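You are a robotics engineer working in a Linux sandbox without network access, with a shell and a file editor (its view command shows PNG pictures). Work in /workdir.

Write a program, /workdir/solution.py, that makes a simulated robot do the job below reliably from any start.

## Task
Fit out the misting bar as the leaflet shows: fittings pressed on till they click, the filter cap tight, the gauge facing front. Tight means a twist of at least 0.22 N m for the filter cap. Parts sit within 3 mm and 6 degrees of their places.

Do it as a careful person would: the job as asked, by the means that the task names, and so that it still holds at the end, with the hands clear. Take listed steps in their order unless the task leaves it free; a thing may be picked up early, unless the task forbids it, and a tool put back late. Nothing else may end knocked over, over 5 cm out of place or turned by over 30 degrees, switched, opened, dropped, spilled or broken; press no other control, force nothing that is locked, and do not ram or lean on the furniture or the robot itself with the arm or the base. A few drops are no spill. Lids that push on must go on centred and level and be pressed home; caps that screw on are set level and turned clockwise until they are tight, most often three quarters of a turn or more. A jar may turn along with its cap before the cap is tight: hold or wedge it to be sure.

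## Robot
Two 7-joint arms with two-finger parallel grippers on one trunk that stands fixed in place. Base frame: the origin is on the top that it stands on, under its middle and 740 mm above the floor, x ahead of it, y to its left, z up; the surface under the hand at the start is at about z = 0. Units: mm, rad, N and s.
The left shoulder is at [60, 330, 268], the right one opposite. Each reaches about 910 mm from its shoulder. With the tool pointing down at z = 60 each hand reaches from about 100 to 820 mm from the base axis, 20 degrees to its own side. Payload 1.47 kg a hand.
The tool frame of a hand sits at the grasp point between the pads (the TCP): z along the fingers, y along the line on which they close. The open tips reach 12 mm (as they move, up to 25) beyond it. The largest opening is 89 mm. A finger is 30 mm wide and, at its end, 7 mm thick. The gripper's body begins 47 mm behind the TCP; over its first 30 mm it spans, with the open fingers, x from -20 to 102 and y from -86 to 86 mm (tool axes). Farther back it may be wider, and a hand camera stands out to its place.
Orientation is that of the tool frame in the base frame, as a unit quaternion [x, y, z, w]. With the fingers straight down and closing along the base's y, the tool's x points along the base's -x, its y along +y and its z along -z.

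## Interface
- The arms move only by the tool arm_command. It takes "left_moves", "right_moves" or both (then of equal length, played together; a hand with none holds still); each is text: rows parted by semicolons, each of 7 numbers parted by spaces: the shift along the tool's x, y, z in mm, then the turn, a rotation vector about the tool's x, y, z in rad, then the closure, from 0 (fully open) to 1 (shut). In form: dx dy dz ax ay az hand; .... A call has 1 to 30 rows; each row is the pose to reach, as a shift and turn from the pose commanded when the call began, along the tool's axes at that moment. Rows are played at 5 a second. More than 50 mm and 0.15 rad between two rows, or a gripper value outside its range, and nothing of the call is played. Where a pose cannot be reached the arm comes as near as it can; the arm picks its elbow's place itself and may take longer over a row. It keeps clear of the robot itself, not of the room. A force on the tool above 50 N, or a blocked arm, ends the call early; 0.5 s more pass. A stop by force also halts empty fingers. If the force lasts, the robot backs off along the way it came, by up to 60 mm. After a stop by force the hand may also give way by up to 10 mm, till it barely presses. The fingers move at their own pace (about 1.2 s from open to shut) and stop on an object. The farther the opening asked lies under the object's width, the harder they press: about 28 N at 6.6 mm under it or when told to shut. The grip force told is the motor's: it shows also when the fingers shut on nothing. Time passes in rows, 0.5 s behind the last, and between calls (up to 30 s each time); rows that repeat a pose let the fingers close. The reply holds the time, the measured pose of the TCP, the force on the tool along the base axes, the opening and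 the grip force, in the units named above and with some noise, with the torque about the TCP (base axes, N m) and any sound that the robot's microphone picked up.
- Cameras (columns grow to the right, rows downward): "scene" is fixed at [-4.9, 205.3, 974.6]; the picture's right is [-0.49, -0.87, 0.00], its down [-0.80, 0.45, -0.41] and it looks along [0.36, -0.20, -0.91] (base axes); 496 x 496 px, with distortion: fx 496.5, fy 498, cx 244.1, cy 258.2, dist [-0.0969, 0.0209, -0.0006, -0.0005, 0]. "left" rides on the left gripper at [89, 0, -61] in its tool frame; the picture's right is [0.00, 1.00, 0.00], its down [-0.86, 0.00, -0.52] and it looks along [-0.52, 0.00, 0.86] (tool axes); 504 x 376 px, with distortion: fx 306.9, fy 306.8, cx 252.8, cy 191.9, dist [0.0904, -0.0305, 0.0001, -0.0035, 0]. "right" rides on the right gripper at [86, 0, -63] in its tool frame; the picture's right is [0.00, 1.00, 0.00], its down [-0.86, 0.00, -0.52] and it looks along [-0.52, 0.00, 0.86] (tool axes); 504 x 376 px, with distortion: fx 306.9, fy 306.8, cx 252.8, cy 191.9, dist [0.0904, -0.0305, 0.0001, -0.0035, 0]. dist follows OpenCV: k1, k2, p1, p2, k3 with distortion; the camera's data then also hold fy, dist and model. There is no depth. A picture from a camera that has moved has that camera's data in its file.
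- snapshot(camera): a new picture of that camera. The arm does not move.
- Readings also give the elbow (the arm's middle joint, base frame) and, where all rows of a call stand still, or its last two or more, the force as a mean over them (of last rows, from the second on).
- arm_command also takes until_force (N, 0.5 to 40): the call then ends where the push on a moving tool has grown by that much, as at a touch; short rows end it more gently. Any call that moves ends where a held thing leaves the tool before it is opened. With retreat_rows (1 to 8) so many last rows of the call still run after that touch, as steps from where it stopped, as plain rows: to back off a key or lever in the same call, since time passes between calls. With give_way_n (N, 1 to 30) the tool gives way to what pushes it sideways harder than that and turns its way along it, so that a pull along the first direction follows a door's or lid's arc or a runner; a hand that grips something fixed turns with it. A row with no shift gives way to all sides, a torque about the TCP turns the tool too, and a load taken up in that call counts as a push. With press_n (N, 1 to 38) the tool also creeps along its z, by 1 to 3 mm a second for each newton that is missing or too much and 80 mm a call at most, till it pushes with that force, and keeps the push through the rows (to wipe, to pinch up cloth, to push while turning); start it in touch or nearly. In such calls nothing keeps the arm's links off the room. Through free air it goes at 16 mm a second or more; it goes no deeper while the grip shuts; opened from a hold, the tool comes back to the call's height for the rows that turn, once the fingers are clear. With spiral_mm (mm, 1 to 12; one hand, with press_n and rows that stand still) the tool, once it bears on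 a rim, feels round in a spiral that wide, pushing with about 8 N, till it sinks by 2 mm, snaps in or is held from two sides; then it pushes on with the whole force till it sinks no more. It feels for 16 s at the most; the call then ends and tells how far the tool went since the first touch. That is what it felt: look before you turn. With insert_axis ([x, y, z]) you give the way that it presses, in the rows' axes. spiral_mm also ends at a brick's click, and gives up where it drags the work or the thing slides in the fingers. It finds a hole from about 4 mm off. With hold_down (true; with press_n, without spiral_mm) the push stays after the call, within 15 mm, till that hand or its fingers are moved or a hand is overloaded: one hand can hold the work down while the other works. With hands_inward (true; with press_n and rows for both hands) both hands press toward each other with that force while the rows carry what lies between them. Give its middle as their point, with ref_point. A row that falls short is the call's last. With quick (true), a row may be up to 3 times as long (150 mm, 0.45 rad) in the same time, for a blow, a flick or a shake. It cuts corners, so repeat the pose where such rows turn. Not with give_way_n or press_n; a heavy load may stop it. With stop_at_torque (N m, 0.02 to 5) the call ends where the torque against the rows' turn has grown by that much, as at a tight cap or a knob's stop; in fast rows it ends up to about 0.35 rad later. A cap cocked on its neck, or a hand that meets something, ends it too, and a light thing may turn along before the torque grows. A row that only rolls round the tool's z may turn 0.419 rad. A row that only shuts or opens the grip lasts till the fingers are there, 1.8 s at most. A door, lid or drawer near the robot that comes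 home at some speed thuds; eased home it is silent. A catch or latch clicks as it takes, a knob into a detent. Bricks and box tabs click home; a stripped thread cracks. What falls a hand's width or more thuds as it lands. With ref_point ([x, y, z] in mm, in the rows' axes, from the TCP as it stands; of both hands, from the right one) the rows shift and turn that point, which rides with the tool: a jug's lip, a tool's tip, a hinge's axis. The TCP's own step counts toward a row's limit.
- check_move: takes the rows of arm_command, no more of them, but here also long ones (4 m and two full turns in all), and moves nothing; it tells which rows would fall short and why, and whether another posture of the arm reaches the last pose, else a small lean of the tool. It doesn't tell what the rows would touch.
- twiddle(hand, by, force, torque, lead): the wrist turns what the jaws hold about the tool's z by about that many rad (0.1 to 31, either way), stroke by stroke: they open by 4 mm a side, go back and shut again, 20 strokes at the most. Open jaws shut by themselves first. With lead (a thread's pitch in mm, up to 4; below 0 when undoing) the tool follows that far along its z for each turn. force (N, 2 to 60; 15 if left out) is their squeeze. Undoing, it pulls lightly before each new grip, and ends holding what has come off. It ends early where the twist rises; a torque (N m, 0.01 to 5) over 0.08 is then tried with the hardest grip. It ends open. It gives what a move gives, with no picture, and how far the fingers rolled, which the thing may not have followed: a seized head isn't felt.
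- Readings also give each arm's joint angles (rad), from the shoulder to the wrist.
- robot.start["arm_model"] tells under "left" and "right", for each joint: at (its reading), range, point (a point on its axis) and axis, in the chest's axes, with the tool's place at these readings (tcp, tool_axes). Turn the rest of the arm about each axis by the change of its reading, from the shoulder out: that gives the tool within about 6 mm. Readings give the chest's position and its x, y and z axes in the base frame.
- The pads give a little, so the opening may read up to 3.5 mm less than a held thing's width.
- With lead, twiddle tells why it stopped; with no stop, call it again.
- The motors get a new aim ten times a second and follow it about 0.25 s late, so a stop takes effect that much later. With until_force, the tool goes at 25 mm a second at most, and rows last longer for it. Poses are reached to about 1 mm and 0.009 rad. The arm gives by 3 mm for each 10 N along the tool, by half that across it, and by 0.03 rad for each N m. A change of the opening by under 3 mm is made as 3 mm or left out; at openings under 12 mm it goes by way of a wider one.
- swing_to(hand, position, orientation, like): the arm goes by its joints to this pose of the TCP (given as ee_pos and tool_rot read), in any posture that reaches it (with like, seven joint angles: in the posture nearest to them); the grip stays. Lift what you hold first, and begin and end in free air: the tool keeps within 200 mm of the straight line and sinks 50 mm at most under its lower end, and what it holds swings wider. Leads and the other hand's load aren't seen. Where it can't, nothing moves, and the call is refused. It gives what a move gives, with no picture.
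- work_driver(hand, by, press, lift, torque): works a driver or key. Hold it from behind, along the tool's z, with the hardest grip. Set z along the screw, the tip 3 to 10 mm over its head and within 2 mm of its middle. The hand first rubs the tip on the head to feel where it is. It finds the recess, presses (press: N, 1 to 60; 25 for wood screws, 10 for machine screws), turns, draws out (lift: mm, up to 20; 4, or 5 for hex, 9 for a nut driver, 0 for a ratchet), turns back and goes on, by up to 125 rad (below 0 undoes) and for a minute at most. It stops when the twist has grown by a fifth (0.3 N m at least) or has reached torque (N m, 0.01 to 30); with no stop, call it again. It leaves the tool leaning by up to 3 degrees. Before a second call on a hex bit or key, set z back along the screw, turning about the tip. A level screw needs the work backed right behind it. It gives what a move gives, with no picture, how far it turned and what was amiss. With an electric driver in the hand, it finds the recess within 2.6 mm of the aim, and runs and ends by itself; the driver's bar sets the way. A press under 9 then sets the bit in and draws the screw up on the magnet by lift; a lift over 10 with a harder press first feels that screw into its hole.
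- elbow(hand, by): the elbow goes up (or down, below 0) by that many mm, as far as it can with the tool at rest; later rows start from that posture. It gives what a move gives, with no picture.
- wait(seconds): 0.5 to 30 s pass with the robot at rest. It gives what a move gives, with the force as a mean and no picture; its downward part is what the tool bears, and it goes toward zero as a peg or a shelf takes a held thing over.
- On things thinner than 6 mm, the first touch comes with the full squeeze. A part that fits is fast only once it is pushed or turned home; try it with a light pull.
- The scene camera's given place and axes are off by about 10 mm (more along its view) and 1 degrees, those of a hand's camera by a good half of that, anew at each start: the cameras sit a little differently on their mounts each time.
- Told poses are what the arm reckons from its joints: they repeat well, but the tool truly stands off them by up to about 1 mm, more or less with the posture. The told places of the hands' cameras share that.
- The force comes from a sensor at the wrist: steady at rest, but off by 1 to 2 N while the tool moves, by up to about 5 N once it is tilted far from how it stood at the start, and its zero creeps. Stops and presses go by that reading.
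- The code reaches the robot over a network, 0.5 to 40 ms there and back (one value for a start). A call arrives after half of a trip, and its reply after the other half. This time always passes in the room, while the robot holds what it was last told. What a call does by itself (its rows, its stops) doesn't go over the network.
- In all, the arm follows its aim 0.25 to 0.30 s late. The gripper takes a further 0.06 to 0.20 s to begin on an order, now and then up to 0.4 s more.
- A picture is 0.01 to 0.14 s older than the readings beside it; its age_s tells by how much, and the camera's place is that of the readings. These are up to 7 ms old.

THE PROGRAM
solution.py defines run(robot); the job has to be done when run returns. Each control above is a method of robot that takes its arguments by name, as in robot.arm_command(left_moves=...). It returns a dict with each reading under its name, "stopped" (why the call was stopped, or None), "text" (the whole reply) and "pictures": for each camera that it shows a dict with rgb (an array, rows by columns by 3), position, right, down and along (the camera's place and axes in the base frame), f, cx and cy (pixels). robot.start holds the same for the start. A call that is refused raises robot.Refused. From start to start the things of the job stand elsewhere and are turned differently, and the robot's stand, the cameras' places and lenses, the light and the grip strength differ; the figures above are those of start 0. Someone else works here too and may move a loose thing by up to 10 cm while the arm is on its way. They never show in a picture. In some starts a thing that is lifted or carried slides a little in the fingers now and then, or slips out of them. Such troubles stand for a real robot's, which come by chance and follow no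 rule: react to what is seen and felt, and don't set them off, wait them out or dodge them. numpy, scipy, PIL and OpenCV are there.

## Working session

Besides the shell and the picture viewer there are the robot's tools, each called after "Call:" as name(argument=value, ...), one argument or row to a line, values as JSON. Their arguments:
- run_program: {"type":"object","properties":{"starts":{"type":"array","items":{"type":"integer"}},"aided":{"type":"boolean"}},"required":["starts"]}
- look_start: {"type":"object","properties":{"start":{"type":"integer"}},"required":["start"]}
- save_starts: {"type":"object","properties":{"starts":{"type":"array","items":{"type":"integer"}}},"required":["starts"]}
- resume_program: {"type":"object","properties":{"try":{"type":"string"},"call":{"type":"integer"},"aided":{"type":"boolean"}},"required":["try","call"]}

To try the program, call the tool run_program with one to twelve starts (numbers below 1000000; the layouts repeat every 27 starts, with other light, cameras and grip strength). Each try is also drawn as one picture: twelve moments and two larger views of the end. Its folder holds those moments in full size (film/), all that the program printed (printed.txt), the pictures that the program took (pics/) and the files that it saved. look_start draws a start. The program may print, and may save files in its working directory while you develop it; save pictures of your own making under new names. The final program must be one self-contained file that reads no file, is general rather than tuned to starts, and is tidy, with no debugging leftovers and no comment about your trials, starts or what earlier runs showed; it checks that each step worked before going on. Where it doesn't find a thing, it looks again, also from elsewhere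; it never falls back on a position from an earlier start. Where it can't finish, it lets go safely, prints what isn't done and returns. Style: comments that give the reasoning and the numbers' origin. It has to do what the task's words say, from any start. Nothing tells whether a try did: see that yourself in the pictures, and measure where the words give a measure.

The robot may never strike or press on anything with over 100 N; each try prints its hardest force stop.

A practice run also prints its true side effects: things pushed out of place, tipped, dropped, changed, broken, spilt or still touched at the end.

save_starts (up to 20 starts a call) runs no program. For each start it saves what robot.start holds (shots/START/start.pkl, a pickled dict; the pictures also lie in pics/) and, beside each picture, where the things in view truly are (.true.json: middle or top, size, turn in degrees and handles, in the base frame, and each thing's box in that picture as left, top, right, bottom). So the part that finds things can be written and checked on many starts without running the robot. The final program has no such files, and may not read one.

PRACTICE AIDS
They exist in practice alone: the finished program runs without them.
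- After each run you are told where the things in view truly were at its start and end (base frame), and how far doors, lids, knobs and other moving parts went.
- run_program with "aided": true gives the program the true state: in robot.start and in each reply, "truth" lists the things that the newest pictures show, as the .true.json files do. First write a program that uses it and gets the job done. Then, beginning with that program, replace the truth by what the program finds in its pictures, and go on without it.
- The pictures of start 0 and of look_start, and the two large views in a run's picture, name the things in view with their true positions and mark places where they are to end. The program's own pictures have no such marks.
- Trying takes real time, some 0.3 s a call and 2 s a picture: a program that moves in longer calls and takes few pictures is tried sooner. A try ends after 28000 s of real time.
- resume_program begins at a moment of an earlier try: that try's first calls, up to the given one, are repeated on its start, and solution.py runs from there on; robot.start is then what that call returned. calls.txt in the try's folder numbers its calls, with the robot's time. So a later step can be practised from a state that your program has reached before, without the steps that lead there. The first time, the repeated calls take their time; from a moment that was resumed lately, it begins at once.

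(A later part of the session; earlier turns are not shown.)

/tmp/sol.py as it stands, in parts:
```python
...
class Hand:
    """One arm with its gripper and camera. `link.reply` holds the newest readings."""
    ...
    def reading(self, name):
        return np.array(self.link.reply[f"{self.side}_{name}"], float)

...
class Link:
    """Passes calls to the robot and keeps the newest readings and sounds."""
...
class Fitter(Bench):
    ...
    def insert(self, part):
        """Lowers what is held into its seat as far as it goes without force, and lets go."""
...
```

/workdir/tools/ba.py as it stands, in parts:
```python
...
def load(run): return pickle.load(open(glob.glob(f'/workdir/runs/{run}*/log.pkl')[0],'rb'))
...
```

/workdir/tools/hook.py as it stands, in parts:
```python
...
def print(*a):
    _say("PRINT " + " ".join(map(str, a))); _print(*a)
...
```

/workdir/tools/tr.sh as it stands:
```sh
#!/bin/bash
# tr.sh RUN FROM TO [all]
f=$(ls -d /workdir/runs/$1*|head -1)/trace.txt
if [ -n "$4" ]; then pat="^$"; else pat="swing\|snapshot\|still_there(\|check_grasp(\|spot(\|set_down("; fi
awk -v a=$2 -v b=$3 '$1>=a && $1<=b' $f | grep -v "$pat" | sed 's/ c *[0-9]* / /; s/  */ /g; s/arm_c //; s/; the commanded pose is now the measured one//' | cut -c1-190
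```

```bash
cd /workdir; for a in "1 295 299" "4 321 324" "5 350 354" "6 740 744" "22 316 319" "26 704 712"; do set -- $a; echo == $1; awk -v a=$2 -v b=$3 '$1>=a && $1<=b' runs/032_start$1/trace.txt | sed 's/ c *[0-9]* / /; s/  */ /g; s/arm_c //; s/; the commanded pose is now the measured one//; s/stopped in row.*passed its limit//; s/(the readings.*stop)//' | cut -c1-130 | grep -v "fit_out\|mount\|take"; done
```

```text
== 1
 295 t 544.2 . r n1 p[235.3 59.5 214.9] f[-0.4 -1.0 5.3] tz0.00 g0.0
 296 t 544.9 . r n1 p[235.5 59.8 214.7] f[-0.2 -1.0 10.9] tz0.00 g0.0
 297 t 545.7 . r n1 p[234.6 59.8 214.3] f[-0.3 -0.8 14.8] tz0.00 g0.0
 298 t 546.4 . r n1 p[235.4 59.4 213.5] f[-0.4 -1.0 18.8] tz-0.01 g0.0
 299 t 547.4 . r n1 p[234.5 58.4 209.7] f[0.2 -0.4 0.7] tz0.00 g0.0 STOP  at 50 N  HEARD snap
== 4
 321 t 584.1 . r n1 p[257.2 -4.7 189.5] f[-0.5 0.1 19.7] tz0.00 g0.0
 322 t 584.9 . r n1 p[257.1 -4.3 189.0] f[-0.9 -0.2 24.8] tz0.00 g0.0
 323 t 585.7 . r n1 p[257.0 -4.0 188.2] f[-0.7 -0.2 29.2] tz0.01 g0.0
 324 t 586.6 . r n1 p[256.1 -5.4 185.0] f[0.1 -0.4 1.0] tz0.01 g0.0 STOP  at 50 N  HEARD snap
== 5
 350 t 658.4 . l n1 p[159.1 -54.6 165.7] f[0.1 0.5 10.9] tz0.00 g0.0
 351 t 659.1 . l n1 p[158.1 -54.2 165.1] f[0.4 0.5 15.0] tz0.00 g0.0
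 352 t 659.9 . l n1 p[158.5 -53.3 164.1] f[0.5 0.5 19.7] tz0.01 g0.0
 353 t 660.6 . l n1 p[158.9 -53.3 163.5] f[0.2 0.7 23.6] tz0.01 g0.0
 354 t 661.6 . l n1 p[158.1 -52.2 160.0] f[-0.2 1.4 2.2] tz0.01 g0.0 STOP  at 50 N  HEARD snap
== 6
 740 t1428.5 . l n1 p[113.8 -43.3 127.8] f[0.9 1.1 9.2] tz0.04 g0.0
 741 t1429.3 . l n1 p[114.8 -43.1 127.4] f[0.7 1.1 13.7] tz0.04 g0.0
 742 t1430.1 . l n1 p[114.3 -42.9 126.7] f[1.2 0.9 18.6] tz0.05 g0.0
 743 t1430.9 . l n1 p[114.7 -42.9 126.0] f[0.3 0.8 22.9] tz0.04 g0.0
 744 t1431.8 . l n1 p[114.3 -41.3 122.3] f[-0.1 1.1 2.2] tz0.04 g0.0 STOP  at 50 N  HEARD snap
== 22
 316 t 598.7 . l n1 p[324.4 238.1 215.1] f[-1.8 0.4 19.5] tz0.02 g0.0
 317 t 599.5 . l n1 p[324.2 237.9 214.6] f[-1.2 1.2 23.6] tz0.00 g0.0
 318 t 600.2 . l n1 p[324.3 237.7 213.7] f[-2.3 1.3 30.0] tz0.01 g0.0
 319 t 601.3 . l n1 p[322.7 238.8 210.2] f[-1.6 0.8 1.1] tz0.00 g0.0 STOP  at 50 N  HEARD snap
== 26
 704 t1281.2 . l n1 p[150.2 -129.3 134.2] f[0.0 -1.5 6.9] tz-0.01 g0.0
 705 t1281.9 . l n1 p[149.8 -129.1 129.5] f[0.4 -1.2 5.5] tz0.00 g0.0
 706 t1282.7 . l n1 p[150.0 -130.1 129.2] f[-0.4 -1.2 10.4] tz0.01 g0.0
 707 t1283.4 . l n1 p[150.2 -130.1 128.7] f[-0.3 -1.8 14.5] tz0.00 g0.0
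 708 t1284.2 . l n1 p[149.9 -129.8 128.1] f[0.0 -2.3 17.9] tz-0.01 g0.0
 709 t1284.9 . l n1 p[150.0 -130.1 127.3] f[-0.9 -1.7 21.9] tz0.01 g0.0
 710 t1285.6 . l n1 p[149.3 -128.5 124.6] f[-0.4 -0.6 1.0] tz0.00 g0.0 STOP  at 50 N  HEARD snap
 711 t1287.2 . l n5 p[149.4 -128.6 133.5] f[0.0 -1.3 -1.1] tz-0.01 g0.0
 712 t1288.3 . l n3 p[149.2 -128.5 233.8] f[0.0 -1.0 -0.8] tz-0.01 g0.0
 712 t1288.3 lay_out(tap, inf)
 712 t1288.3 PRINT tap: the tap can't be got hold of
 712 t1288.3 recover(tap, .)
 712 t1288.3 free_hand()
```

```bash
cd /workdir; tools/tr.sh 032_start19 668 760 | grep -v "spot\|still_there ->" | cut -c1-140
```

```text
 668 t1228.1 sight_load -> True err[-0.3 0.8 -0.3] tilt 0.3/0
 669 t1229.2 . l n1 {'until_force': 6.0} p[261.5 371.6 91.6] f[-0.3 -0.1 -0.8] tz-0.06 g26.1
 670 t1231.3 . l n7 {'until_force': 4} p[261.4 372.0 80.6] f[0.1 0.6 -0.4] tz-0.07 g26.1 STOP stopped in row 7 (left hand): the force on the
 671 t1232.0 . l n1 p[261.5 371.8 79.7] f[-2.5 2.4 3.9] tz-0.12 g26.1
 672 t1232.8 . l n1 p[261.5 371.7 81.5] f[-0.1 0.0 -0.8] tz-0.05 g26.1
 672 t1232.8 set_down -> 2.58
 672 t1232.8 let_go(39.40)
 673 t1233.9 . l n1 p[261.5 371.7 81.4] f[0.0 0.0 -0.1] tz-0.05 g39.4
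 674 t1235.0 . l n3 p[262.2 371.1 102.1] f[-0.4 0.3 -0.2] tz-0.02 g39.4
 675 t1236.4 . l n4 p[263.0 370.2 235.8] f[-0.2 0.4 -0.1] tz-0.02 g39.4
 675 t1236.4 press(coupling)
 675 t1236.4 touch_top(coupling)
 676 t1238.6 . l n1 p[263.2 370.1 235.4] f[-0.4 0.1 0.0] tz-0.03 g0.0
 676 t1238.6 come_over(coupling, <l c0.2 phi30 lean30d w0 o0 h2.1 q[-0.2 -0.5 0.0 2.6 0.0 1.6 1.6]>)
 678 t1240.9 come_over -> @[252.1 367.0 123.1]
 679 t1247.2 . l n6 {'until_force': 6.0} p[251.9 366.9 148.9] f[0.0 0.0 0.1] tz-0.05 g0.0
 680 t1249.8 . l n15 {'until_force': 3} p[252.7 367.0 132.8] f[-0.1 -0.1 0.0] tz-0.05 g0.0 STOP stopped in row 11 (left hand): the force on 
 680 t1249.8 touch_top -> @[252.1 367.0 123.1]
 681 t1250.5 . l n1 p[253.4 367.5 131.7] f[0.0 -0.1 5.2] tz-0.08 g0.0
 682 t1251.3 . l n1 p[252.5 366.6 127.3] f[-0.7 0.7 4.8] tz-0.04 g0.0
 683 t1252.0 . l n1 p[253.6 367.7 126.1] f[-0.5 0.0 11.1] tz-0.08 g0.0
 684 t1252.8 . l n1 p[253.7 367.7 125.3] f[-0.6 0.6 16.3] tz-0.04 g0.0
 685 t1253.5 . l n1 p[253.5 367.1 124.0] f[-1.3 1.2 24.5] tz-0.06 g0.0
 686 t1254.3 . l n1 p[252.0 367.6 120.4] f[-2.3 1.8 24.6] tz-0.09 g0.0 HEARD snap
 687 t1255.8 . l n5 p[252.3 367.0 142.6] f[-0.3 0.0 0.2] tz-0.05 g0.0
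 688 t1256.9 . l n3 p[251.6 367.4 234.9] f[0.0 0.0 0.4] tz-0.05 g0.0
 688 t1256.9 fit_out -> True
 688 t1256.9 fit_out(tap)
 688 t1256.9 mount(tap)
 688 t1256.9 take(tap, <l c4.1 phi0 lean0u w34 o47 h1.7 q[-0.2 -0.2 0.0 2.6 -0.0 0.7 2.3]>)
 689 t1259.4 . l n1 p[251.5 367.3 234.8] f[-0.1 0.0 0.5] tz-0.05 g46.8
 692 t1268.2 . l n7 {'until_force': 6.0} p[402.0 401.8 72.9] f[0.3 0.2 0.7] tz-0.01 g46.8
 694 t1269.5 . l n1 {'until_force': 6.0} p[401.7 402.2 58.1] f[0.5 0.1 0.5] tz-0.02 g46.8
 695 t1272.0 . l n10 {'until_force': 4} p[401.8 401.9 27.8] f[0.5 0.2 0.5] tz-0.01 g46.8
 696 t1273.3 . l n1 p[401.9 401.9 27.9] f[0.5 0.0 0.5] tz-0.01 g33.5
 697 t1274.7 . l n4 p[401.6 402.0 57.3] f[0.3 0.2 0.2] tz-0.02 g33.5
 698 t1276.4 . l n5 p[401.5 401.6 238.2] f[0.5 0.1 0.1] tz-0.01 g33.5
 698 t1276.4 insert(tap)
 698 t1276.4 bring_over(., 77.50, stand)
 709 t1296.6 bring_over XX Setback: no free way for the left hand
 709 t1296.6 insert XX Setback: no free way for the left hand
 709 t1296.6 mount XX Setback: no free way for the left hand
 709 t1296.6 PRINT tap: no free way for the left hand
 709 t1296.6 recover(tap, .)
 709 t1296.6 free_hand()
 710 t1299.1 . l n1 p[348.2 210.1 431.3] f[0.2 0.0 0.2] tz0.00 g32.8
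 710 t1299.1 lay_down(.)
 710 t1299.1 bring_over(., 9.72)
 713 t1313.0 . l n9 {'until_force': 6.0} p[401.5 402.2 37.2] f[0.5 -0.2 0.3] tz-0.01 g32.8
 714 t1313.0 bring_over -> (@[401.9 402.1 -0.3],47.00,.)
 715 t1315.5 . l n18 {'until_force': 4} p[402.4 402.3 24.4] f[0.2 0.2 0.6] tz-0.02 g32.8 STOP stopped in row 9 (left hand): the force on the
 715 t1315.5 set_down -> 21.50
 715 t1315.5 let_go(47.00)
 716 t1316.6 . l n1 p[402.3 402.3 24.4] f[0.3 0.1 0.3] tz-0.01 g47.2
 717 t1317.7 . l n3 p[401.6 402.0 44.7] f[0.1 0.1 0.4] tz-0.01 g47.2
 718 t1319.4 . l n5 p[401.4 401.3 235.3] f[0.2 0.3 0.7] tz-0.01 g47.2
 718 t1319.4 find(tap)
 724 t1326.1 find -> None err[-0.4 -0.1 -0.5] tilt 0.0/0 at[403 404 8]
 724 t1326.1 catch_up(())
 724 t1326.1 find(tap)
 730 t1333.3 find -> None err[-0.4 -0.0 -0.1] tilt 0.0/0 at[403 404 8]
 730 t1333.3 mount(tap)
 730 t1333.3 take(tap, <l c4.1 phi0 lean0d w34 o47 h1.7 q[-0.2 -0.2 0.0 2.6 -0.0 0.7 2.1]>)
 733 t1347.4 . l n7 {'until_force': 6.0} p[402.2 404.4 73.2] f[0.3 -0.1 0.8] tz0.00 g47.2
 735 t1348.6 . l n1 {'until_force': 6.0} p[402.5 404.4 58.3] f[-0.2 0.0 0.7] tz0.00 g47.2
 736 t1351.2 . l n10 {'until_force': 4} p[402.9 404.2 28.7] f[0.7 0.1 0.9] tz-0.01 g47.2
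 737 t1352.5 . l n1 p[402.7 404.2 28.6] f[0.5 0.0 0.9] tz-0.01 g33.1
 738 t1353.9 . l n4 p[402.4 404.4 58.5] f[0.4 -0.2 0.2] tz-0.01 g33.1
 739 t1355.4 . l n5 p[402.3 404.5 238.6] f[0.2 -0.1 0.1] tz-0.01 g33.1
 739 t1355.4 insert(tap)
 739 t1355.4 bring_over(., 77.50, stand)
 752 t1387.9 bring_over XX Setback: no free way for the left hand
 752 t1387.9 insert XX Setback: no free way for the left hand
 752 t1387.9 mount XX Setback: no free way for the left hand
 752 t1387.9 PRINT tap: no free way for the left hand
 752 t1387.9 recover(tap, .)
 752 t1387.9 free_hand()
 753 t1390.5 . l n1 p[639.1 372.6 526.4] f[0.7 0.0 0.5] tz0.08 g32.8
 753 t1390.5 lay_down(.)
 753 t1390.5 bring_over(., 9.90)
```

```bash
cd /workdir; tools/tr.sh 032_start19 698 710 all | grep swing | cut -c1-140; echo ...; tools/tr.sh 032_start19 740 772 all | grep -v "snapshot\|still_there(" | cut -c1-140; cat src/[a-z]_*.py > /tmp/sol.py;  python3 tools/refusals.py 032 | cut -c1-170 | awk 'NR<8 || NR%2==0' | head -60
```

```text
 699 t1276.4 !! swing_to refused: it found no way there; nothing moved
 700 t1279.4 . swing l n1 p[498.6 183.5 479.2] f[0.3 0.7 0.1] tz-0.08 g32.8 q[0.3 -0.5 -0.2 2.2 0.7 0.8 0.3]
 701 t1279.4 !! swing_to refused: it found no way there; nothing moved
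 702 t1281.3 . swing l n1 p[371.0 300.1 420.9] f[0.5 -0.2 0.3] tz-0.02 g32.8 q[0.1 -0.5 -0.0 2.0 0.0 1.7 0.3]
 703 t1285.3 . swing l n1 p[595.3 106.2 515.7] f[0.8 0.7 0.2] tz-0.10 g32.8 q[-0.9 -0.4 0.9 2.2 -0.8 -0.6 -0.7]
 704 t1285.3 !! swing_to refused: it found no way there; nothing moved
 705 t1288.7 . swing l n1 p[584.4 371.2 508.6] f[1.3 0.0 0.3] tz0.13 g32.8 q[-0.5 -0.4 0.5 2.1 -0.4 0.6 0.8]
 706 t1291.5 . swing l n1 p[365.8 393.7 421.6] f[0.7 0.1 0.4] tz-0.01 g32.8 q[-0.2 -0.5 0.0 1.9 0.0 1.7 2.3]
 707 t1291.5 !! swing_to refused: it found no way there; nothing moved
 708 t1296.6 . swing l n1 p[348.5 210.2 421.2] f[0.3 0.0 0.2] tz-0.01 g32.8 q[0.4 -0.5 -0.0 2.0 -0.0 1.7 -1.6]
 709 t1296.6 !! swing_to refused: it found no way there; nothing moved
...
 740 t1355.4 !! swing_to refused: it found no way there; nothing moved
 741 t1357.6 . swing l n1 p[491.9 497.0 479.2] f[0.7 -0.2 0.5] tz0.12 g33.1 q[-0.4 -0.5 0.2 2.2 -0.7 0.8 1.0]
 742 t1361.5 . swing l n1 p[639.0 372.3 516.3] f[0.7 0.3 0.4] tz0.04 g33.1 q[1.3 -0.4 -1.0 2.2 0.8 -0.6 -1.2]
 743 t1361.5 !! swing_to refused: it found no way there; nothing moved
 744 t1365.7 . swing l n1 p[369.1 375.1 421.4] f[0.5 0.1 0.3] tz-0.02 g33.1 q[-0.1 -0.5 0.0 1.9 -0.0 1.7 1.0]
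 745 t1369.7 . swing l n1 p[638.9 371.7 515.9] f[0.9 0.1 0.1] tz0.07 g33.1 q[1.3 -0.4 -1.0 2.2 0.8 -0.6 -1.2]
 746 t1369.7 !! swing_to refused: it found no way there; nothing moved
 747 t1375.1 . swing l n1 p[365.4 396.4 422.2] f[0.4 0.1 0.4] tz-0.02 g33.1 q[-0.2 -0.5 -0.0 1.9 -0.0 1.7 2.1]
 748 t1380.5 . swing l n1 p[638.9 371.4 516.2] f[0.8 -0.1 0.4] tz0.09 g33.5 q[1.3 -0.4 -1.0 2.2 0.8 -0.6 -1.3]
 749 t1380.5 !! swing_to refused: it found no way there; nothing moved
 750 t1384.2 . swing l n1 p[371.6 352.7 422.2] f[0.1 -0.7 0.6] tz-0.01 g32.8 q[-0.1 -0.5 0.0 1.9 0.0 1.7 -0.2]
 751 t1387.9 . swing l n1 p[638.8 372.0 515.7] f[0.9 0.2 0.1] tz0.05 g32.8 q[1.3 -0.4 -1.0 2.2 0.8 -0.6 -1.2]
 752 t1387.9 !! swing_to refused: it found no way there; nothing moved
 752 t1387.9 bring_over XX Setback: no free way for the left hand
 752 t1387.9 insert XX Setback: no free way for the left hand
 752 t1387.9 mount XX Setback: no free way for the left hand
 752 t1387.9 PRINT tap: no free way for the left hand
 752 t1387.9 recover(tap, .)
 752 t1387.9 free_hand()
 753 t1390.5 . l n1 p[639.1 372.6 526.4] f[0.7 0.0 0.5] tz0.08 g32.8
 753 t1390.5 lay_down(.)
 753 t1390.5 bring_over(., 9.90)
 754 t1390.5 !! swing_to refused: it found no way there; nothing moved
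 755 t1390.5 !! swing_to refused: it found no way there; nothing moved
 756 t1390.5 !! swing_to refused: it found no way there; nothing moved
 757 t1390.5 !! swing_to refused: it found no way there; nothing moved
 758 t1390.5 !! swing_to refused: it found no way there; nothing moved
 759 t1390.5 !! swing_to refused: it found no way there; nothing moved
 760 t1390.5 !! swing_to refused: it found no way there; nothing moved
 761 t1390.5 !! swing_to refused: it found no way there; nothing moved
 762 t1390.5 !! swing_to refused: it found no way there; nothing moved
 763 t1390.5 !! swing_to refused: it found no way there; nothing moved
 763 t1390.5 bring_over XX Setback: no free way for the left hand
 763 t1390.5 lay_down XX Setback: no free way for the left hand
 763 t1390.5 lay_down(.)
 763 t1390.5 bring_over(., 20.01)
 764 t1390.5 !! swing_to refused: it found no way there; nothing moved
 765 t1390.5 !! swing_to refused: it found no way there; nothing moved
 766 t1390.5 !! swing_to refused: it found no way there; nothing moved
 767 t1390.5 !! swing_to refused: it found no way there; nothing moved
 768 t1390.5 !! swing_to refused: it found no way there; nothing moved
 769 t1390.5 !! swing_to refused: it found no way there; nothing moved
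 770 t1390.5 !! swing_to refused: it found no way there; nothing moved
 771 t1390.5 !! swing_to refused: it found no way there; nothing moved
 772 t1390.5 !! swing_to refused: it found no way there; nothing moved
accepted 3181
hand links upper own col linkcol dist
[[-16.  23.   3.  -6. -50. -62.   0.]
 [ 26.  31.  14.  25.  20.  12.   0.]
 [ 40.  42.  41.  59.  23.  22.   1.]
 [ 42.  63.  74.  81.  28.  35.   1.]
 [ 53. 105. 138. 117.  49.  64.  62.]]
032_start1 525 r [ 43. 102.  95.  -8.  32.  19. 157.] [-0.1 -0.3  0.2  1.9  0.3  1.9  0.7] [-1.  -1.1  0.5  2.9  1.   2.   1.6] [ 260. -206.  235.]
32_start16 229 l [200. 477. 490. 200. 200. 114. 294.] [ 0.  -0.3  0.   2.4 -1.4 -0.9  2.6] [ 0.1 -0.2  0.   2.3  0.  -0.4  2.6] [639. 295. 516.]
32_start16 260 l [200. 477. 487. 200. 200. 111. 385.] [ 0.  -0.3  0.   2.3 -1.4 -0.9  2.6] [-0.1 -0.2  0.   2.4 -0.4  0.3  0.4] [578. 380. 262.]
32_start16 444 l [200. 411. 244. 192. 128. 120. 436.] [-0.2 -0.5 -0.2  2.3 -0.5  1.7 -2.3] [-2.7 -0.1  0.   1.8  0.   2.1 -2.3] [-186.  444.  343.]
32_start16 546 r [176. 103. 435. 187. 105.  66.  62.] [ 0.2  0.8  1.   1.5 -0.1  2.2 -2.6] [ 0.9  0.4  0.5  1.8 -0.4  2.  -0. ] [209. -20. 189.]
32_start16 659 r [200. 462. 488. 200. 200. 118. 392.] [-0.1 -0.2  0.   2.3 -0.  -0.4 -1.4] [ 0.4 -0.3  0.   2.3 -0.3  1.2  2.1] [ 410. -231.  235.]
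32_start19 704 l [200. 427. 455. 200. 200. 111. 253.] [-0.9 -0.4  0.9  2.2 -0.8 -0.6 -0.7] [ 0.9 -0.5 -0.4  2.4  1.3 -0.9 -1.6] [523. 346. 480.]
32_start19 740 l [200. 498. 483. 200. 200. 110. 366.] [-0.3 -0.4  0.   2.4  0.   1.1  2.1] [-0.1 -0.2  0.   2.3  0.  -0.4 -0.2] [639. 372. 516.]
32_start19 754 l [200. 503. 484. 200. 200. 110. 374.] [ 1.3 -0.4 -0.9  2.2  0.9 -0.6 -1.3] [-0.2 -0.4  0.   2.4 -0.   1.1  2.2] [402. 404. 239.]
32_start19 756 l [200. 516. 491. 200. 200. 129. 288.] [ 1.3 -0.4 -0.9  2.2  0.9 -0.6 -1.3] [-0.  -0.5  0.   2.   0.   1.7  0.4] [372. 344. 422.]
32_start19 758 l [200. 500. 484. 200. 200. 129. 294.] [ 1.3 -0.4 -0.9  2.2  0.9 -0.6 -1.3] [-0.2 -0.5  0.   2.   0.   1.7  2.2] [365. 396. 422.]
32_start19 760 l [200. 516. 491. 200. 200. 129. 288.] [ 1.3 -0.4 -0.9  2.2  0.9 -0.6 -1.3] [-0.  -0.5  0.   2.   0.   1.7  0.4] [372. 344. 422.]
32_start19 762 l [200. 500. 484. 200. 200. 129. 294.] [ 1.3 -0.4 -0.9  2.2  0.9 -0.6 -1.3] [-0.2 -0.5  0.   2.   0.   1.7  2.2] [365. 396. 422.]
32_start19 764 l [200. 494. 502. 200. 200. 113. 393.] [ 1.3 -0.4 -0.9  2.2  0.9 -0.6 -1.3] [ 0.3 -0.4  0.   2.4 -0.   1.1  2.4] [410. 235. 239.]
32_start19 766 l [200. 508. 503. 200. 200. 129. 310.] [ 1.3 -0.4 -0.9  2.2  0.9 -0.6 -1.3] [ 0.2 -0.5  0.   2.   0.   1.7  0.5] [367. 270. 422.]
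32_start19 768 l [200. 498. 508. 200. 200. 129. 322.] [ 1.3 -0.4 -0.9  2.2  0.9 -0.6 -1.3] [ 0.3 -0.5  0.   2.   0.   1.7  2.4] [361. 248. 422.]
32_start19 770 l [200. 519. 517. 200. 200. 128. 265.] [ 1.3 -0.4 -0.9  2.2  0.9 -0.6 -1.3] [ 0.5 -0.4 -0.2  2.2  0.2  0.9  0.5] [513. 188. 386.]
32_start19 772 l [200. 516. 499. 200. 200. 129. 300.] [ 1.3 -0.4 -0.9  2.2  0.9 -0.6 -1.3] [ 0.1 -0.5  0.   2.   0.   1.7 -1.3] [370. 292. 422.]
32_start19 774 l [200. 516. 490. 200. 177. 110. 369.] [ 1.3 -0.4 -0.9  2.2  0.9 -0.6 -1.3] [-0.  -0.4  0.   2.4 -0.   1.1  2.6] [410. 340. 239.]
32_start19 776 l [200. 519. 495. 200. 200. 129. 293.] [ 1.3 -0.4 -0.9  2.2  0.9 -0.6 -1.3] [ 0.  -0.5  0.   2.   0.   1.7  0.7] [372. 315. 422.]
32_start19 778 l [200. 517. 491. 200. 200. 129. 289.] [ 1.3 -0.4 -0.9  2.2  0.9 -0.6 -1.3] [-0.  -0.5  0.   2.   0.   1.7  2.6] [372. 339. 422.]
32_start19 780 l [200. 540. 508. 200. 200. 127. 216.] [ 1.3 -0.4 -0.9  2.2  0.9 -0.6 -1.3] [ 0.3 -0.4 -0.2  2.2  0.2  0.9  0.7] [525. 256. 385.]
32_start19 782 l [200. 516. 499. 200. 200. 129. 300.] [ 1.3 -0.4 -0.9  2.2  0.9 -0.6 -1.3] [ 0.1 -0.5  0.   2.   0.   1.7 -1.3] [370. 292. 422.]
32_start19 784 l [200. 428. 510. 200. 200. 122. 441.] [ 1.3 -0.4 -0.9  2.2  0.9 -0.6 -1.3] [ 0.5 -0.2  0.   2.2 -0.   1.1  2.4] [410. 130. 239.]
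32_start19 786 l [200. 488. 512. 200. 200. 129. 333.] [ 1.3 -0.4 -0.9  2.2  0.9 -0.6 -1.3] [ 0.3 -0.5  0.   2.   0.   1.7  0.5] [357. 232. 422.]
32_start19 788 l [200. 511. 550. 200. 200. 129. 274.] [ 1.3 -0.4 -0.9  2.2  0.9 -0.6 -1.3] [ 0.9 -0.4 -0.5  2.1  0.4  0.6  0.5] [540. 118. 533.]
32_start19 790 l [200. 489. 524. 200. 200. 128. 313.] [ 1.3 -0.4 -0.9  2.2  0.9 -0.6 -1.3] [ 0.6 -0.4 -0.2  2.1  0.2  0.9  0.5] [500. 129. 389.]
32_start19 792 l [200. 516. 499. 200. 200. 129. 300.] [ 1.3 -0.4 -0.9  2.2  0.9 -0.6 -1.3] [ 0.1 -0.5  0.   2.   0.   1.7 -1.3] [370. 292. 422.]
032_start2 94 r [ 63. 174. 139. -13.  41.  43. 279.] [-0.4 -1.   0.2  2.3 -0.1  1.4  0.9] [-1.1 -0.9  0.5  2.8  0.9  1.9  0.8] [ 271. -250.  221.]
32_start20 405 r [107. 101. 465. 200.  63.  68. 244.] [ 0.9  0.3  0.5  2.  -1.5  1.   2.2] [ 1.4 -0.4  0.   2.5 -0.6  1.  -1.4] [213.  13. 236.]
32_start22 278 l [200. 274. 529. 195. 140.  90.  92.] [ 0.9 -0.2  0.1  2.2 -0.2  1.6 -0.7] [ 1.1 -0.3  0.   2.6 -0.8  1.7  2.4] [311. 215. 244.]
32_start24 386 r [200. 409. 513. 200. 200. 110. 296.] [ 0.6 -0.3  0.   2.4  1.4 -0.8 -2.8] [ 0.6 -0.2  0.   2.3  0.  -0.4 -2.8] [543.  -9. 516.]
032_start4 388 r [196. 282. 519. 200. 200. 114. 286.] [ 0.6 -0.3  0.   2.4 -1.5 -0.8  2.1] [ 0.7 -0.2  0.   2.3  0.  -0.4  2.1] [515.  30. 516.]
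032_start4 394 r [196. 282. 518. 200. 200. 114. 287.] [ 0.6 -0.3  0.   2.4 -1.5 -0.8  2.1] [ 0.7 -0.2  0.   2.3  0.  -0.4  2.1] [516.  29. 516.]
032_start4 415 r [200. 339. 492. 200. 200. 117. 357.] [ 0.6 -0.2  0.   2.3 -0.9 -0.3  1.1] [ 0.5  0.1  0.   2.3  0.3  0.8 -1.3] [ 428. -109.  112.]
032_start5 219 r [200. 274. 402. 200. 200. 107. 377.] [ 0.9  0.6 -0.   1.3  0.5  0.9  2.3] [ 0.2 -0.2  0.   2.4  1.   1.5 -2.3] [312. -71. 244.]
```

```bash
cd /workdir; cat > tools/cross.py <<'EOF'
import sys,pickle,re,glob,collections; sys.path.insert(0,'/tmp')
from sol import *
np.set_printoptions(linewidth=200,suppress=True,precision=1,floatmode='fixed')
class R: pass
seen=set(); dev=[]
for run in sys.argv[1:]:
  for d in sorted(glob.glob(f'/workdir/runs/{run}*')):
    s,log=pickle.load(open(d+'/log.pkl','rb'))
    r=R(); r.start=s; link=Link(r); H={k:Hand(k,link) for k in ('left','right')}
    for i,(n,k,rep) in enumerate(log):
        if n=='swing_to':
            h=H[k['hand']]; goal=np.array(k['like']); q=h.joints; load=h.reading('gripper_force')>10 and h.gap>3
            got=None if isinstance(rep,str) else np.array(rep[h.side+'_joint angles'])
            if got is not None: dev.append((np.abs(got-goal).max(),goal[5],goal[4],goal[3],goal[2]))
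            key=(d,tuple(q.round(1)),got is None)
            if min(q[5],goal[5])<0 and key not in seen:
                seen.add(key)
                print(d[-7:],i+1,'LOAD' if load else '    ',q[2:],'>',goal[2:],'REF' if got is None else (got[2:] if np.abs(got-goal).max()>.3 else 'ok'))
        if not isinstance(rep,str) and 'left_ee_pos' in rep: link.reply=rep
dev=np.array(dev)
for lo,hi in ((-2,-.7),(-.7,0),(0,.5),(.5,.7),(.7,1),(1,1.5),(1.5,4)):
    m=(dev[:,1]>lo)&(dev[:,1]<=hi); print(lo,hi,m.sum(),np.percentile(dev[m,0],[50,90,99,100]) if m.any() else '')
EOF
python3 tools/cross.py 025 031 032
```

```text
_start0 415      [-0.1  2.2 -1.4  0.5  0.9] > [-0.0  2.4 -2.1 -0.4  0.7] ok
_start0 416      [-0.0  2.4 -2.1 -0.4  0.7] > [ 0.0  2.6 -2.8 -1.2  0.5] ok
_start0 425 LOAD [-0.0  2.6 -2.8 -1.3  0.5] > [-0.0  2.4 -1.4 -0.9  0.5] ok
_start0 426 LOAD [-0.0  2.4 -1.4 -0.8  0.5] > [ 0.0  2.3  0.0 -0.5  0.5] ok
_start0 427 LOAD [-0.0  2.3  0.0 -0.4  0.5] > [-0.0  2.0 -0.7  0.9 -1.1] ok
start12 630      [ 0.0  1.5 -2.8 -1.7  2.4] > [-0.2  1.6 -0.3  2.2 -1.6] REF
start12 632      [ 0.0  1.5 -2.8 -1.7  2.4] > [ 0.0  1.6 -1.8 -0.4  1.6] ok
start12 633      [ 0.0  1.6 -1.8 -0.4  1.7] > [ 0.0  1.7 -0.7  0.9  0.9] ok
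start12 1076      [ 0.1  2.1 -2.7 -1.2  1.7] > [ 0.0  2.7 -0.6  1.2 -0.5] REF
start12 1077      [ 0.1  2.1 -2.7 -1.2  1.7] > [ 0.1  2.0 -2.0 -0.3  1.5] ok
start12 1078      [ 0.1  2.0 -1.9 -0.4  1.4] > [ 0.0  1.8 -1.2  0.5  1.3] ok
start13 1484      [ 0.0  2.6 -0.0  1.4 -1.6] > [ 0.4  2.5  1.8 -0.3 -0.6] ok
start13 1485      [ 0.3  2.5  1.8 -0.4 -0.7] > [ 0.7  2.4  3.0 -1.5  0.0] ok
start13 1490      [ 0.7  2.4  3.0 -1.5  0.0] > [ 0.5  2.4  2.4 -0.9 -0.3] ok
start13 1491      [ 0.6  2.4  2.4 -0.9 -0.3] > [ 0.4  2.3  1.9 -0.3 -0.6] ok
start13 1492      [ 0.5  2.3  1.9 -0.3 -0.7] > [ 0.2  2.3  0.8  0.8 -1.2] ok
start13 1576      [-0.0  2.7  0.1  1.4  1.2] > [ 0.4  2.5  1.8 -0.3  0.5] ok
start13 1577      [ 0.3  2.5  1.8 -0.4  0.5] > [ 0.7  2.4  3.0 -1.5  0.0] ok
start13 1582      [ 0.6  2.4  3.0 -1.5 -0.0] > [ 0.5  2.4  2.4 -0.9 -0.3] ok
start13 1584      [ 0.5  2.3  1.9 -0.4 -0.7] > [ 0.2  2.3  0.8  0.8 -1.2] ok
_start3 224      [ 0.1  2.5 -0.6  0.5  1.1] > [ 0.0  2.8 -2.2 -1.2  0.4] ok
_start3 233 LOAD [-0.1  2.8 -2.2 -1.2  0.4] > [ 0.0  2.3  0.0 -0.5  0.4] ok
_start3 234 LOAD [-0.0  2.3 -0.0 -0.5  0.4] > [-0.0  2.0 -0.6  1.0  0.2] ok
_start3 275      [0.0 2.3 0.0 1.1 0.7] > [ 0.0  2.5 -1.6 -0.3  0.9] ok
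_start3 276      [ 0.0  2.5 -1.6 -0.3  0.9] > [ 0.0  2.6 -2.6 -1.2  1.0] ok
_start3 282      [-0.0  2.6 -2.6 -1.2  1.1] > [-0.0  2.6 -1.2  0.3  1.8] ok
_start3 290      [-0.0  2.5 -1.1  0.4  1.4] > [ 0.0  2.6 -2.6 -1.2  1.0] ok
_start3 299 LOAD [-0.0  2.6 -2.6 -1.2  1.1] > [-0.0  2.4 -1.3 -0.8  1.1] ok
_start3 300 LOAD [-0.0  2.4 -1.3 -0.8  1.1] > [ 0.0  2.3  0.0 -0.5  1.1] ok
_start3 301 LOAD [-0.0  2.3  0.0 -0.4  1.0] > [0.0 1.9 0.0 1.7 0.4] ok
_start3 1938      [0.0 2.7 0.2 1.4 2.3] > [ 0.4  2.5  1.9 -0.3  0.9] ok
_start3 1939      [ 0.3  2.5  1.9 -0.4  0.9] > [ 0.7  2.4  3.0 -1.5  0.0] ok
_start3 1944      [ 0.7  2.4  3.0 -1.4  0.1] > [ 0.4  2.5  1.8 -0.3  1.1] ok
_start3 1945      [ 0.4  2.5  1.8 -0.3  1.1] > [ 0.0  2.6 -0.0  1.4  2.6] ok
_start3 2005      [ 0.0  2.6 -0.0  1.4 -1.6] > [ 0.4  2.5  1.8 -0.3 -0.6] ok
_start3 2006      [ 0.2  2.5  1.8 -0.3 -0.6] > [ 0.7  2.4  3.0 -1.5  0.1] ok
_start3 2012      [ 0.4  2.5  1.7 -0.3  1.1] > [ 0.0  2.6 -0.0  1.4  2.6] ok
_start0 304      [ 0.2  1.6  2.8 -1.4  0.9] > [ 0.0  2.8 -0.9  1.3 -1.9] ok
start12 354      [-0.1  2.2  1.3  0.4  1.2] > [-0.0  2.4  2.0 -0.5  1.5] ok
start12 355      [-0.0  2.4  2.0 -0.5  1.5] > [ 0.0  2.6  2.7 -1.3  1.8] ok
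start12 364 LOAD [ 0.1  2.5  2.7 -1.4  1.7] > [ 0.0  2.4  1.4 -0.9  1.7] ok
start12 365 LOAD [ 0.1  2.4  1.4 -0.9  1.7] > [ 0.0  2.3  0.0 -0.5  1.7] ok
start12 366 LOAD [-0.0  2.3  0.0 -0.4  1.7] > [ 0.0  2.4  0.1  0.4 -0.3] ok
start12 524      [ 0.1  2.5  0.7  0.6 -1.0] > [ 0.0  2.6  2.5 -1.4 -0.3] ok
start12 533 LOAD [ 0.0  2.6  2.5 -1.4 -0.3] > [ 0.0  2.5  1.3 -0.9 -0.3] ok
start12 534 LOAD [ 0.1  2.5  1.3 -0.9 -0.3] > [ 0.0  2.3  0.0 -0.5 -0.3] ok
start12 535 LOAD [-0.0  2.3  0.0 -0.5 -0.3] > [ 0.0  2.4 -0.6  1.4 -1.0] ok
start13 690      [ 0.4  2.1  2.7 -1.4  2.8] > [ 0.0  2.7 -0.5  1.5 -0.5] ok
_start3 248      [ 0.1  2.5 -0.6  0.6  1.3] > [ 0.0  2.8 -2.2 -1.3  0.4] ok
_start3 257 LOAD [-0.1  2.8 -2.2 -1.3  0.5] > [ 0.0  2.3  0.0 -0.5  0.5] ok
_start3 258 LOAD [-0.0  2.3  0.0 -0.5  0.5] > [-0.0  2.0 -0.5  1.0  0.3] ok
_start3 300      [0.1 2.3 0.0 1.1 0.7] > [ 0.0  2.5 -1.6 -0.3  0.9] ok
_start3 301      [ 0.0  2.5 -1.6 -0.3  0.9] > [ 0.0  2.6 -2.6 -1.3  1.1] ok
_start3 310 LOAD [-0.0  2.6 -2.6 -1.3  1.1] > [-0.0  2.5 -1.3 -0.9  1.1] ok
_start3 311 LOAD [-0.1  2.5 -1.3 -0.8  1.1] > [ 0.0  2.3  0.0 -0.5  1.1] ok
_start3 312 LOAD [ 0.0  2.3 -0.0 -0.5  1.2] > [0.0 2.5 0.5 0.4 1.0] ok
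_start1 688      [ 0.0  2.2  0.6  0.8 -2.4] > [ 0.0  2.4  1.9 -0.4 -2.3] ok
_start1 689      [-0.0  2.4  1.9 -0.4 -2.3] > [ 0.0  2.5  2.8 -1.3 -2.3] ok
_start1 703      [ 0.1  2.5  2.8 -1.3 -2.3] > [ 0.0  2.2  0.7  0.9 -2.3] ok
start16 214      [ 0.2  2.2 -0.8  0.4  0.5] > [ 0.0  2.5 -2.8 -1.2  2.6] ok
start16 223 LOAD [ 0.0  2.4 -2.8 -1.3  2.6] > [ 0.0  2.4 -1.4 -0.9  2.6] ok
start16 224 LOAD [ 0.0  2.4 -1.4 -0.9  2.6] > [ 0.0  2.3  0.0 -0.5  2.6] REF
start16 235 LOAD [ 0.0  2.3 -1.4 -0.9  2.6] > [ 0.0  2.3  0.0 -0.5  2.6] REF
start16 269      [ 0.2  2.7 -0.8 -1.2  1.5] > [ 0.1  2.6 -0.6 -0.4  1.3] ok
start16 270      [ 0.2  2.6 -0.6 -0.4  1.3] > [ 0.0  2.3 -0.3  0.8  1.0] ok
start16 647      [ 0.0  2.5  0.8  0.4 -0.8] > [ 0.0  2.5  1.7 -0.4 -1.1] ok
start16 648      [ 0.0  2.5  1.7 -0.4 -1.1] > [ 0.0  2.5  2.7 -1.1 -1.5] ok
start16 657 LOAD [-0.0  2.5  2.6 -1.2 -1.5] > [-0.0  2.4  1.3 -0.8 -1.5] ok
start16 658 LOAD [-0.0  2.4  1.3 -0.8 -1.5] > [ 0.0  2.3  0.0 -0.5 -1.5] ok
start16 659 LOAD [ 0.0  2.3 -0.0 -0.4 -1.4] > [ 0.0  2.3 -0.3  1.2  2.1] REF
start16 660 LOAD [ 0.0  2.3 -0.0 -0.4 -1.4] > [ 0.0  2.3  0.0 -0.5 -1.5] ok
start19 699 LOAD [0.0 2.4 0.0 1.1 2.3] > [ 0.0  2.3  0.0 -0.5 -1.6] REF
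start19 701 LOAD [-0.2  2.2  0.7  0.8  0.3] > [ 0.0  2.3  0.0 -0.5 -1.6] REF
start19 703 LOAD [-0.0  2.0  0.0  1.7  0.3] > [ 0.0  2.3  0.0 -0.5 -1.6] [ 0.9  2.2 -0.8 -0.6 -0.7]
start19 704 LOAD [ 0.9  2.2 -0.8 -0.6 -0.7] > [-0.4  2.4  1.3 -0.9 -1.6] REF
start19 705 LOAD [ 0.9  2.2 -0.8 -0.6 -0.7] > [ 0.5  2.1 -0.4  0.6  0.8] ok
start19 707 LOAD [0.0 1.9 0.0 1.7 2.3] > [ 0.0  2.3  0.0 -0.5 -1.6] REF
start19 709 LOAD [-0.0  2.0 -0.0  1.7 -1.6] > [ 0.0  2.3  0.0 -0.5 -1.6] REF
start19 740 LOAD [0.0 2.4 0.0 1.1 2.1] > [ 0.0  2.3  0.0 -0.5 -0.2] REF
start19 742 LOAD [ 0.2  2.2 -0.7  0.8  1.0] > [ 0.0  2.3  0.0 -0.5 -0.2] [-1.0  2.2  0.8 -0.6 -1.2]
start19 743 LOAD [-1.0  2.2  0.8 -0.6 -1.2] > [ 0.4  2.4 -1.3 -0.9 -0.2] REF
start19 744 LOAD [-1.0  2.2  0.8 -0.6 -1.2] > [0.0 1.9 0.0 1.7 1.0] ok
start19 745 LOAD [ 0.0  1.9 -0.0  1.7  1.0] > [ 0.0  2.3  0.0 -0.5 -0.2] [-1.0  2.2  0.8 -0.6 -1.2]
start19 748 LOAD [-0.0  1.9 -0.0  1.7  2.1] > [ 0.0  2.3  0.0 -0.5 -0.2] [-1.0  2.2  0.8 -0.6 -1.3]
start19 749 LOAD [-1.0  2.2  0.8 -0.6 -1.3] > [ 0.4  2.4 -1.3 -0.9 -0.2] REF
start19 750 LOAD [-1.0  2.2  0.8 -0.6 -1.3] > [ 0.0  1.9  0.0  1.7 -0.2] ok
start19 751 LOAD [ 0.0  1.9  0.0  1.7 -0.2] > [ 0.0  2.3  0.0 -0.5 -0.2] [-1.0  2.2  0.8 -0.6 -1.2]
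start19 754 LOAD [-0.9  2.2  0.9 -0.6 -1.3] > [ 0.0  2.4 -0.0  1.1  2.2] REF
start19 797      [-1.8  2.5  0.2 -1.2 -1.0] > [ 0.0  2.1  0.1  0.8 -0.1] ok
_start2 399      [-0.1  2.2  1.3  0.4  0.3] > [ 0.0  2.5  2.7 -1.2 -1.2] ok
_start2 408 LOAD [-0.0  2.5  2.7 -1.3 -1.2] > [-0.0  2.4  1.4 -0.9 -1.2] ok
_start2 409 LOAD [ 0.0  2.4  1.4 -0.9 -1.2] > [ 0.0  2.3  0.0 -0.5 -1.2] ok
_start2 410 LOAD [-0.0  2.3  0.0 -0.4 -1.2] > [ 0.0  1.9  0.3  1.1 -1.6] REF
_start2 411 LOAD [-0.0  2.3  0.0 -0.4 -1.2] > [ 0.0  2.3  0.0 -0.5 -1.2] ok
start22 127 LOAD [ 0.1  2.2 -0.2  0.5  0.6] > [ 0.0  2.3  0.0 -0.5 -1.0] ok
start22 128 LOAD [ 0.1  2.3 -0.0 -0.4 -1.0] > [ 0.0  2.4  1.3 -0.9 -1.0] ok
start22 129 LOAD [ 0.1  2.4  1.3 -0.9 -1.0] > [ 0.0  2.5  2.6 -1.3 -1.0] ok
start22 151      [ 0.1  2.5  2.6 -1.2 -1.0] > [ 0.0  2.4  1.3  0.3 -1.4] ok
start24 104      [ 0.2  1.7  2.6 -1.5  2.0] > [ 0.0  2.4 -0.7  1.2 -1.2] ok
start24 375      [ 0.0  2.5  0.8  0.4 -1.4] > [ 0.0  2.5  1.8 -0.4 -2.1] ok
start24 376      [ 0.0  2.5  1.8 -0.4 -2.1] > [ 0.0  2.5  2.8 -1.2 -2.8] ok
start24 385 LOAD [-0.0  2.5  2.7 -1.3 -2.8] > [-0.0  2.4  1.4 -0.9 -2.8] ok
start24 386 LOAD [ 0.0  2.4  1.4 -0.8 -2.8] > [ 0.0  2.3  0.0 -0.5 -2.8] REF
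start24 391 LOAD [ 0.0  2.4  1.4 -0.8 -2.8] > [ 0.0  2.4  0.9 -0.3 -2.2] ok
start24 392 LOAD [-0.1  2.4  0.9 -0.3 -2.2] > [ 0.0  2.3 -0.3  0.9 -0.7] REF
start24 393 LOAD [-0.1  2.4  0.9 -0.3 -2.2] > [ 0.0  2.2  0.3  0.9 -1.7] ok
_start4 378      [ 0.1  2.3 -0.8  0.4  2.2] > [ 0.0  2.4 -2.9 -1.1  2.2] ok
_start4 387 LOAD [ 0.0  2.4 -2.9 -1.1  2.1] > [ 0.0  2.4 -1.4 -0.8  2.1] ok
_start4 388 LOAD [ 0.0  2.4 -1.5 -0.8  2.1] > [ 0.0  2.3  0.0 -0.5  2.1] REF
_start4 399 LOAD [ 0.0  2.3 -1.5 -0.8  2.2] > [ 0.0  2.3  0.0 -0.5  2.2] REF
_start4 414 LOAD [ 0.0  2.3 -1.5 -0.8  2.2] > [ 0.0  2.3 -1.0 -0.3  1.2] ok
_start4 415 LOAD [ 0.0  2.3 -0.9 -0.3  1.1] > [ 0.0  2.3  0.3  0.8 -1.3] REF
_start4 416 LOAD [ 0.0  2.3 -0.9 -0.3  1.1] > [ 0.0  2.1 -0.3  0.8  0.4] ok
_start6 115      [ 0.3  1.8 -3.0 -1.4  0.5] > [-0.1  1.8 -0.2  1.6 -1.9] ok
_start6 793      [-0.0  2.3 -1.2  0.6 -1.3] > [-0.0  2.6 -2.0 -0.4 -1.1] ok
_start6 794      [-0.0  2.6 -2.0 -0.5 -1.1] > [ 0.0  2.7 -2.4 -0.9 -1.0] ok
_start6 796      [ 0.0  2.7 -2.4 -0.9 -1.0] > [ 0.0  2.6 -2.0 -0.4 -1.0] ok
_start6 797      [ 0.0  2.6 -2.0 -0.5 -1.0] > [ 0.0  2.3 -1.2  0.6 -1.0] ok
_start7 529      [ 0.2  2.2 -2.7 -1.3  1.1] > [-0.5  2.8 -1.1  1.9 -0.5] ok
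-2 -0.7 33 [0.0 0.1 0.1 0.1]
-0.7 0 39 [0.0 1.3 1.4 1.4]
0 0.5 22 [0.0 0.1 0.2 0.2]
0.5 0.7 58 [0.0 0.1 0.2 0.2]
0.7 1 343 [0.0 0.1 0.4 2.6]
1 1.5 2077 [0.0 0.1 0.4 2.8]
1.5 4 3972 [0.0 0.1 0.4 4.3]
```

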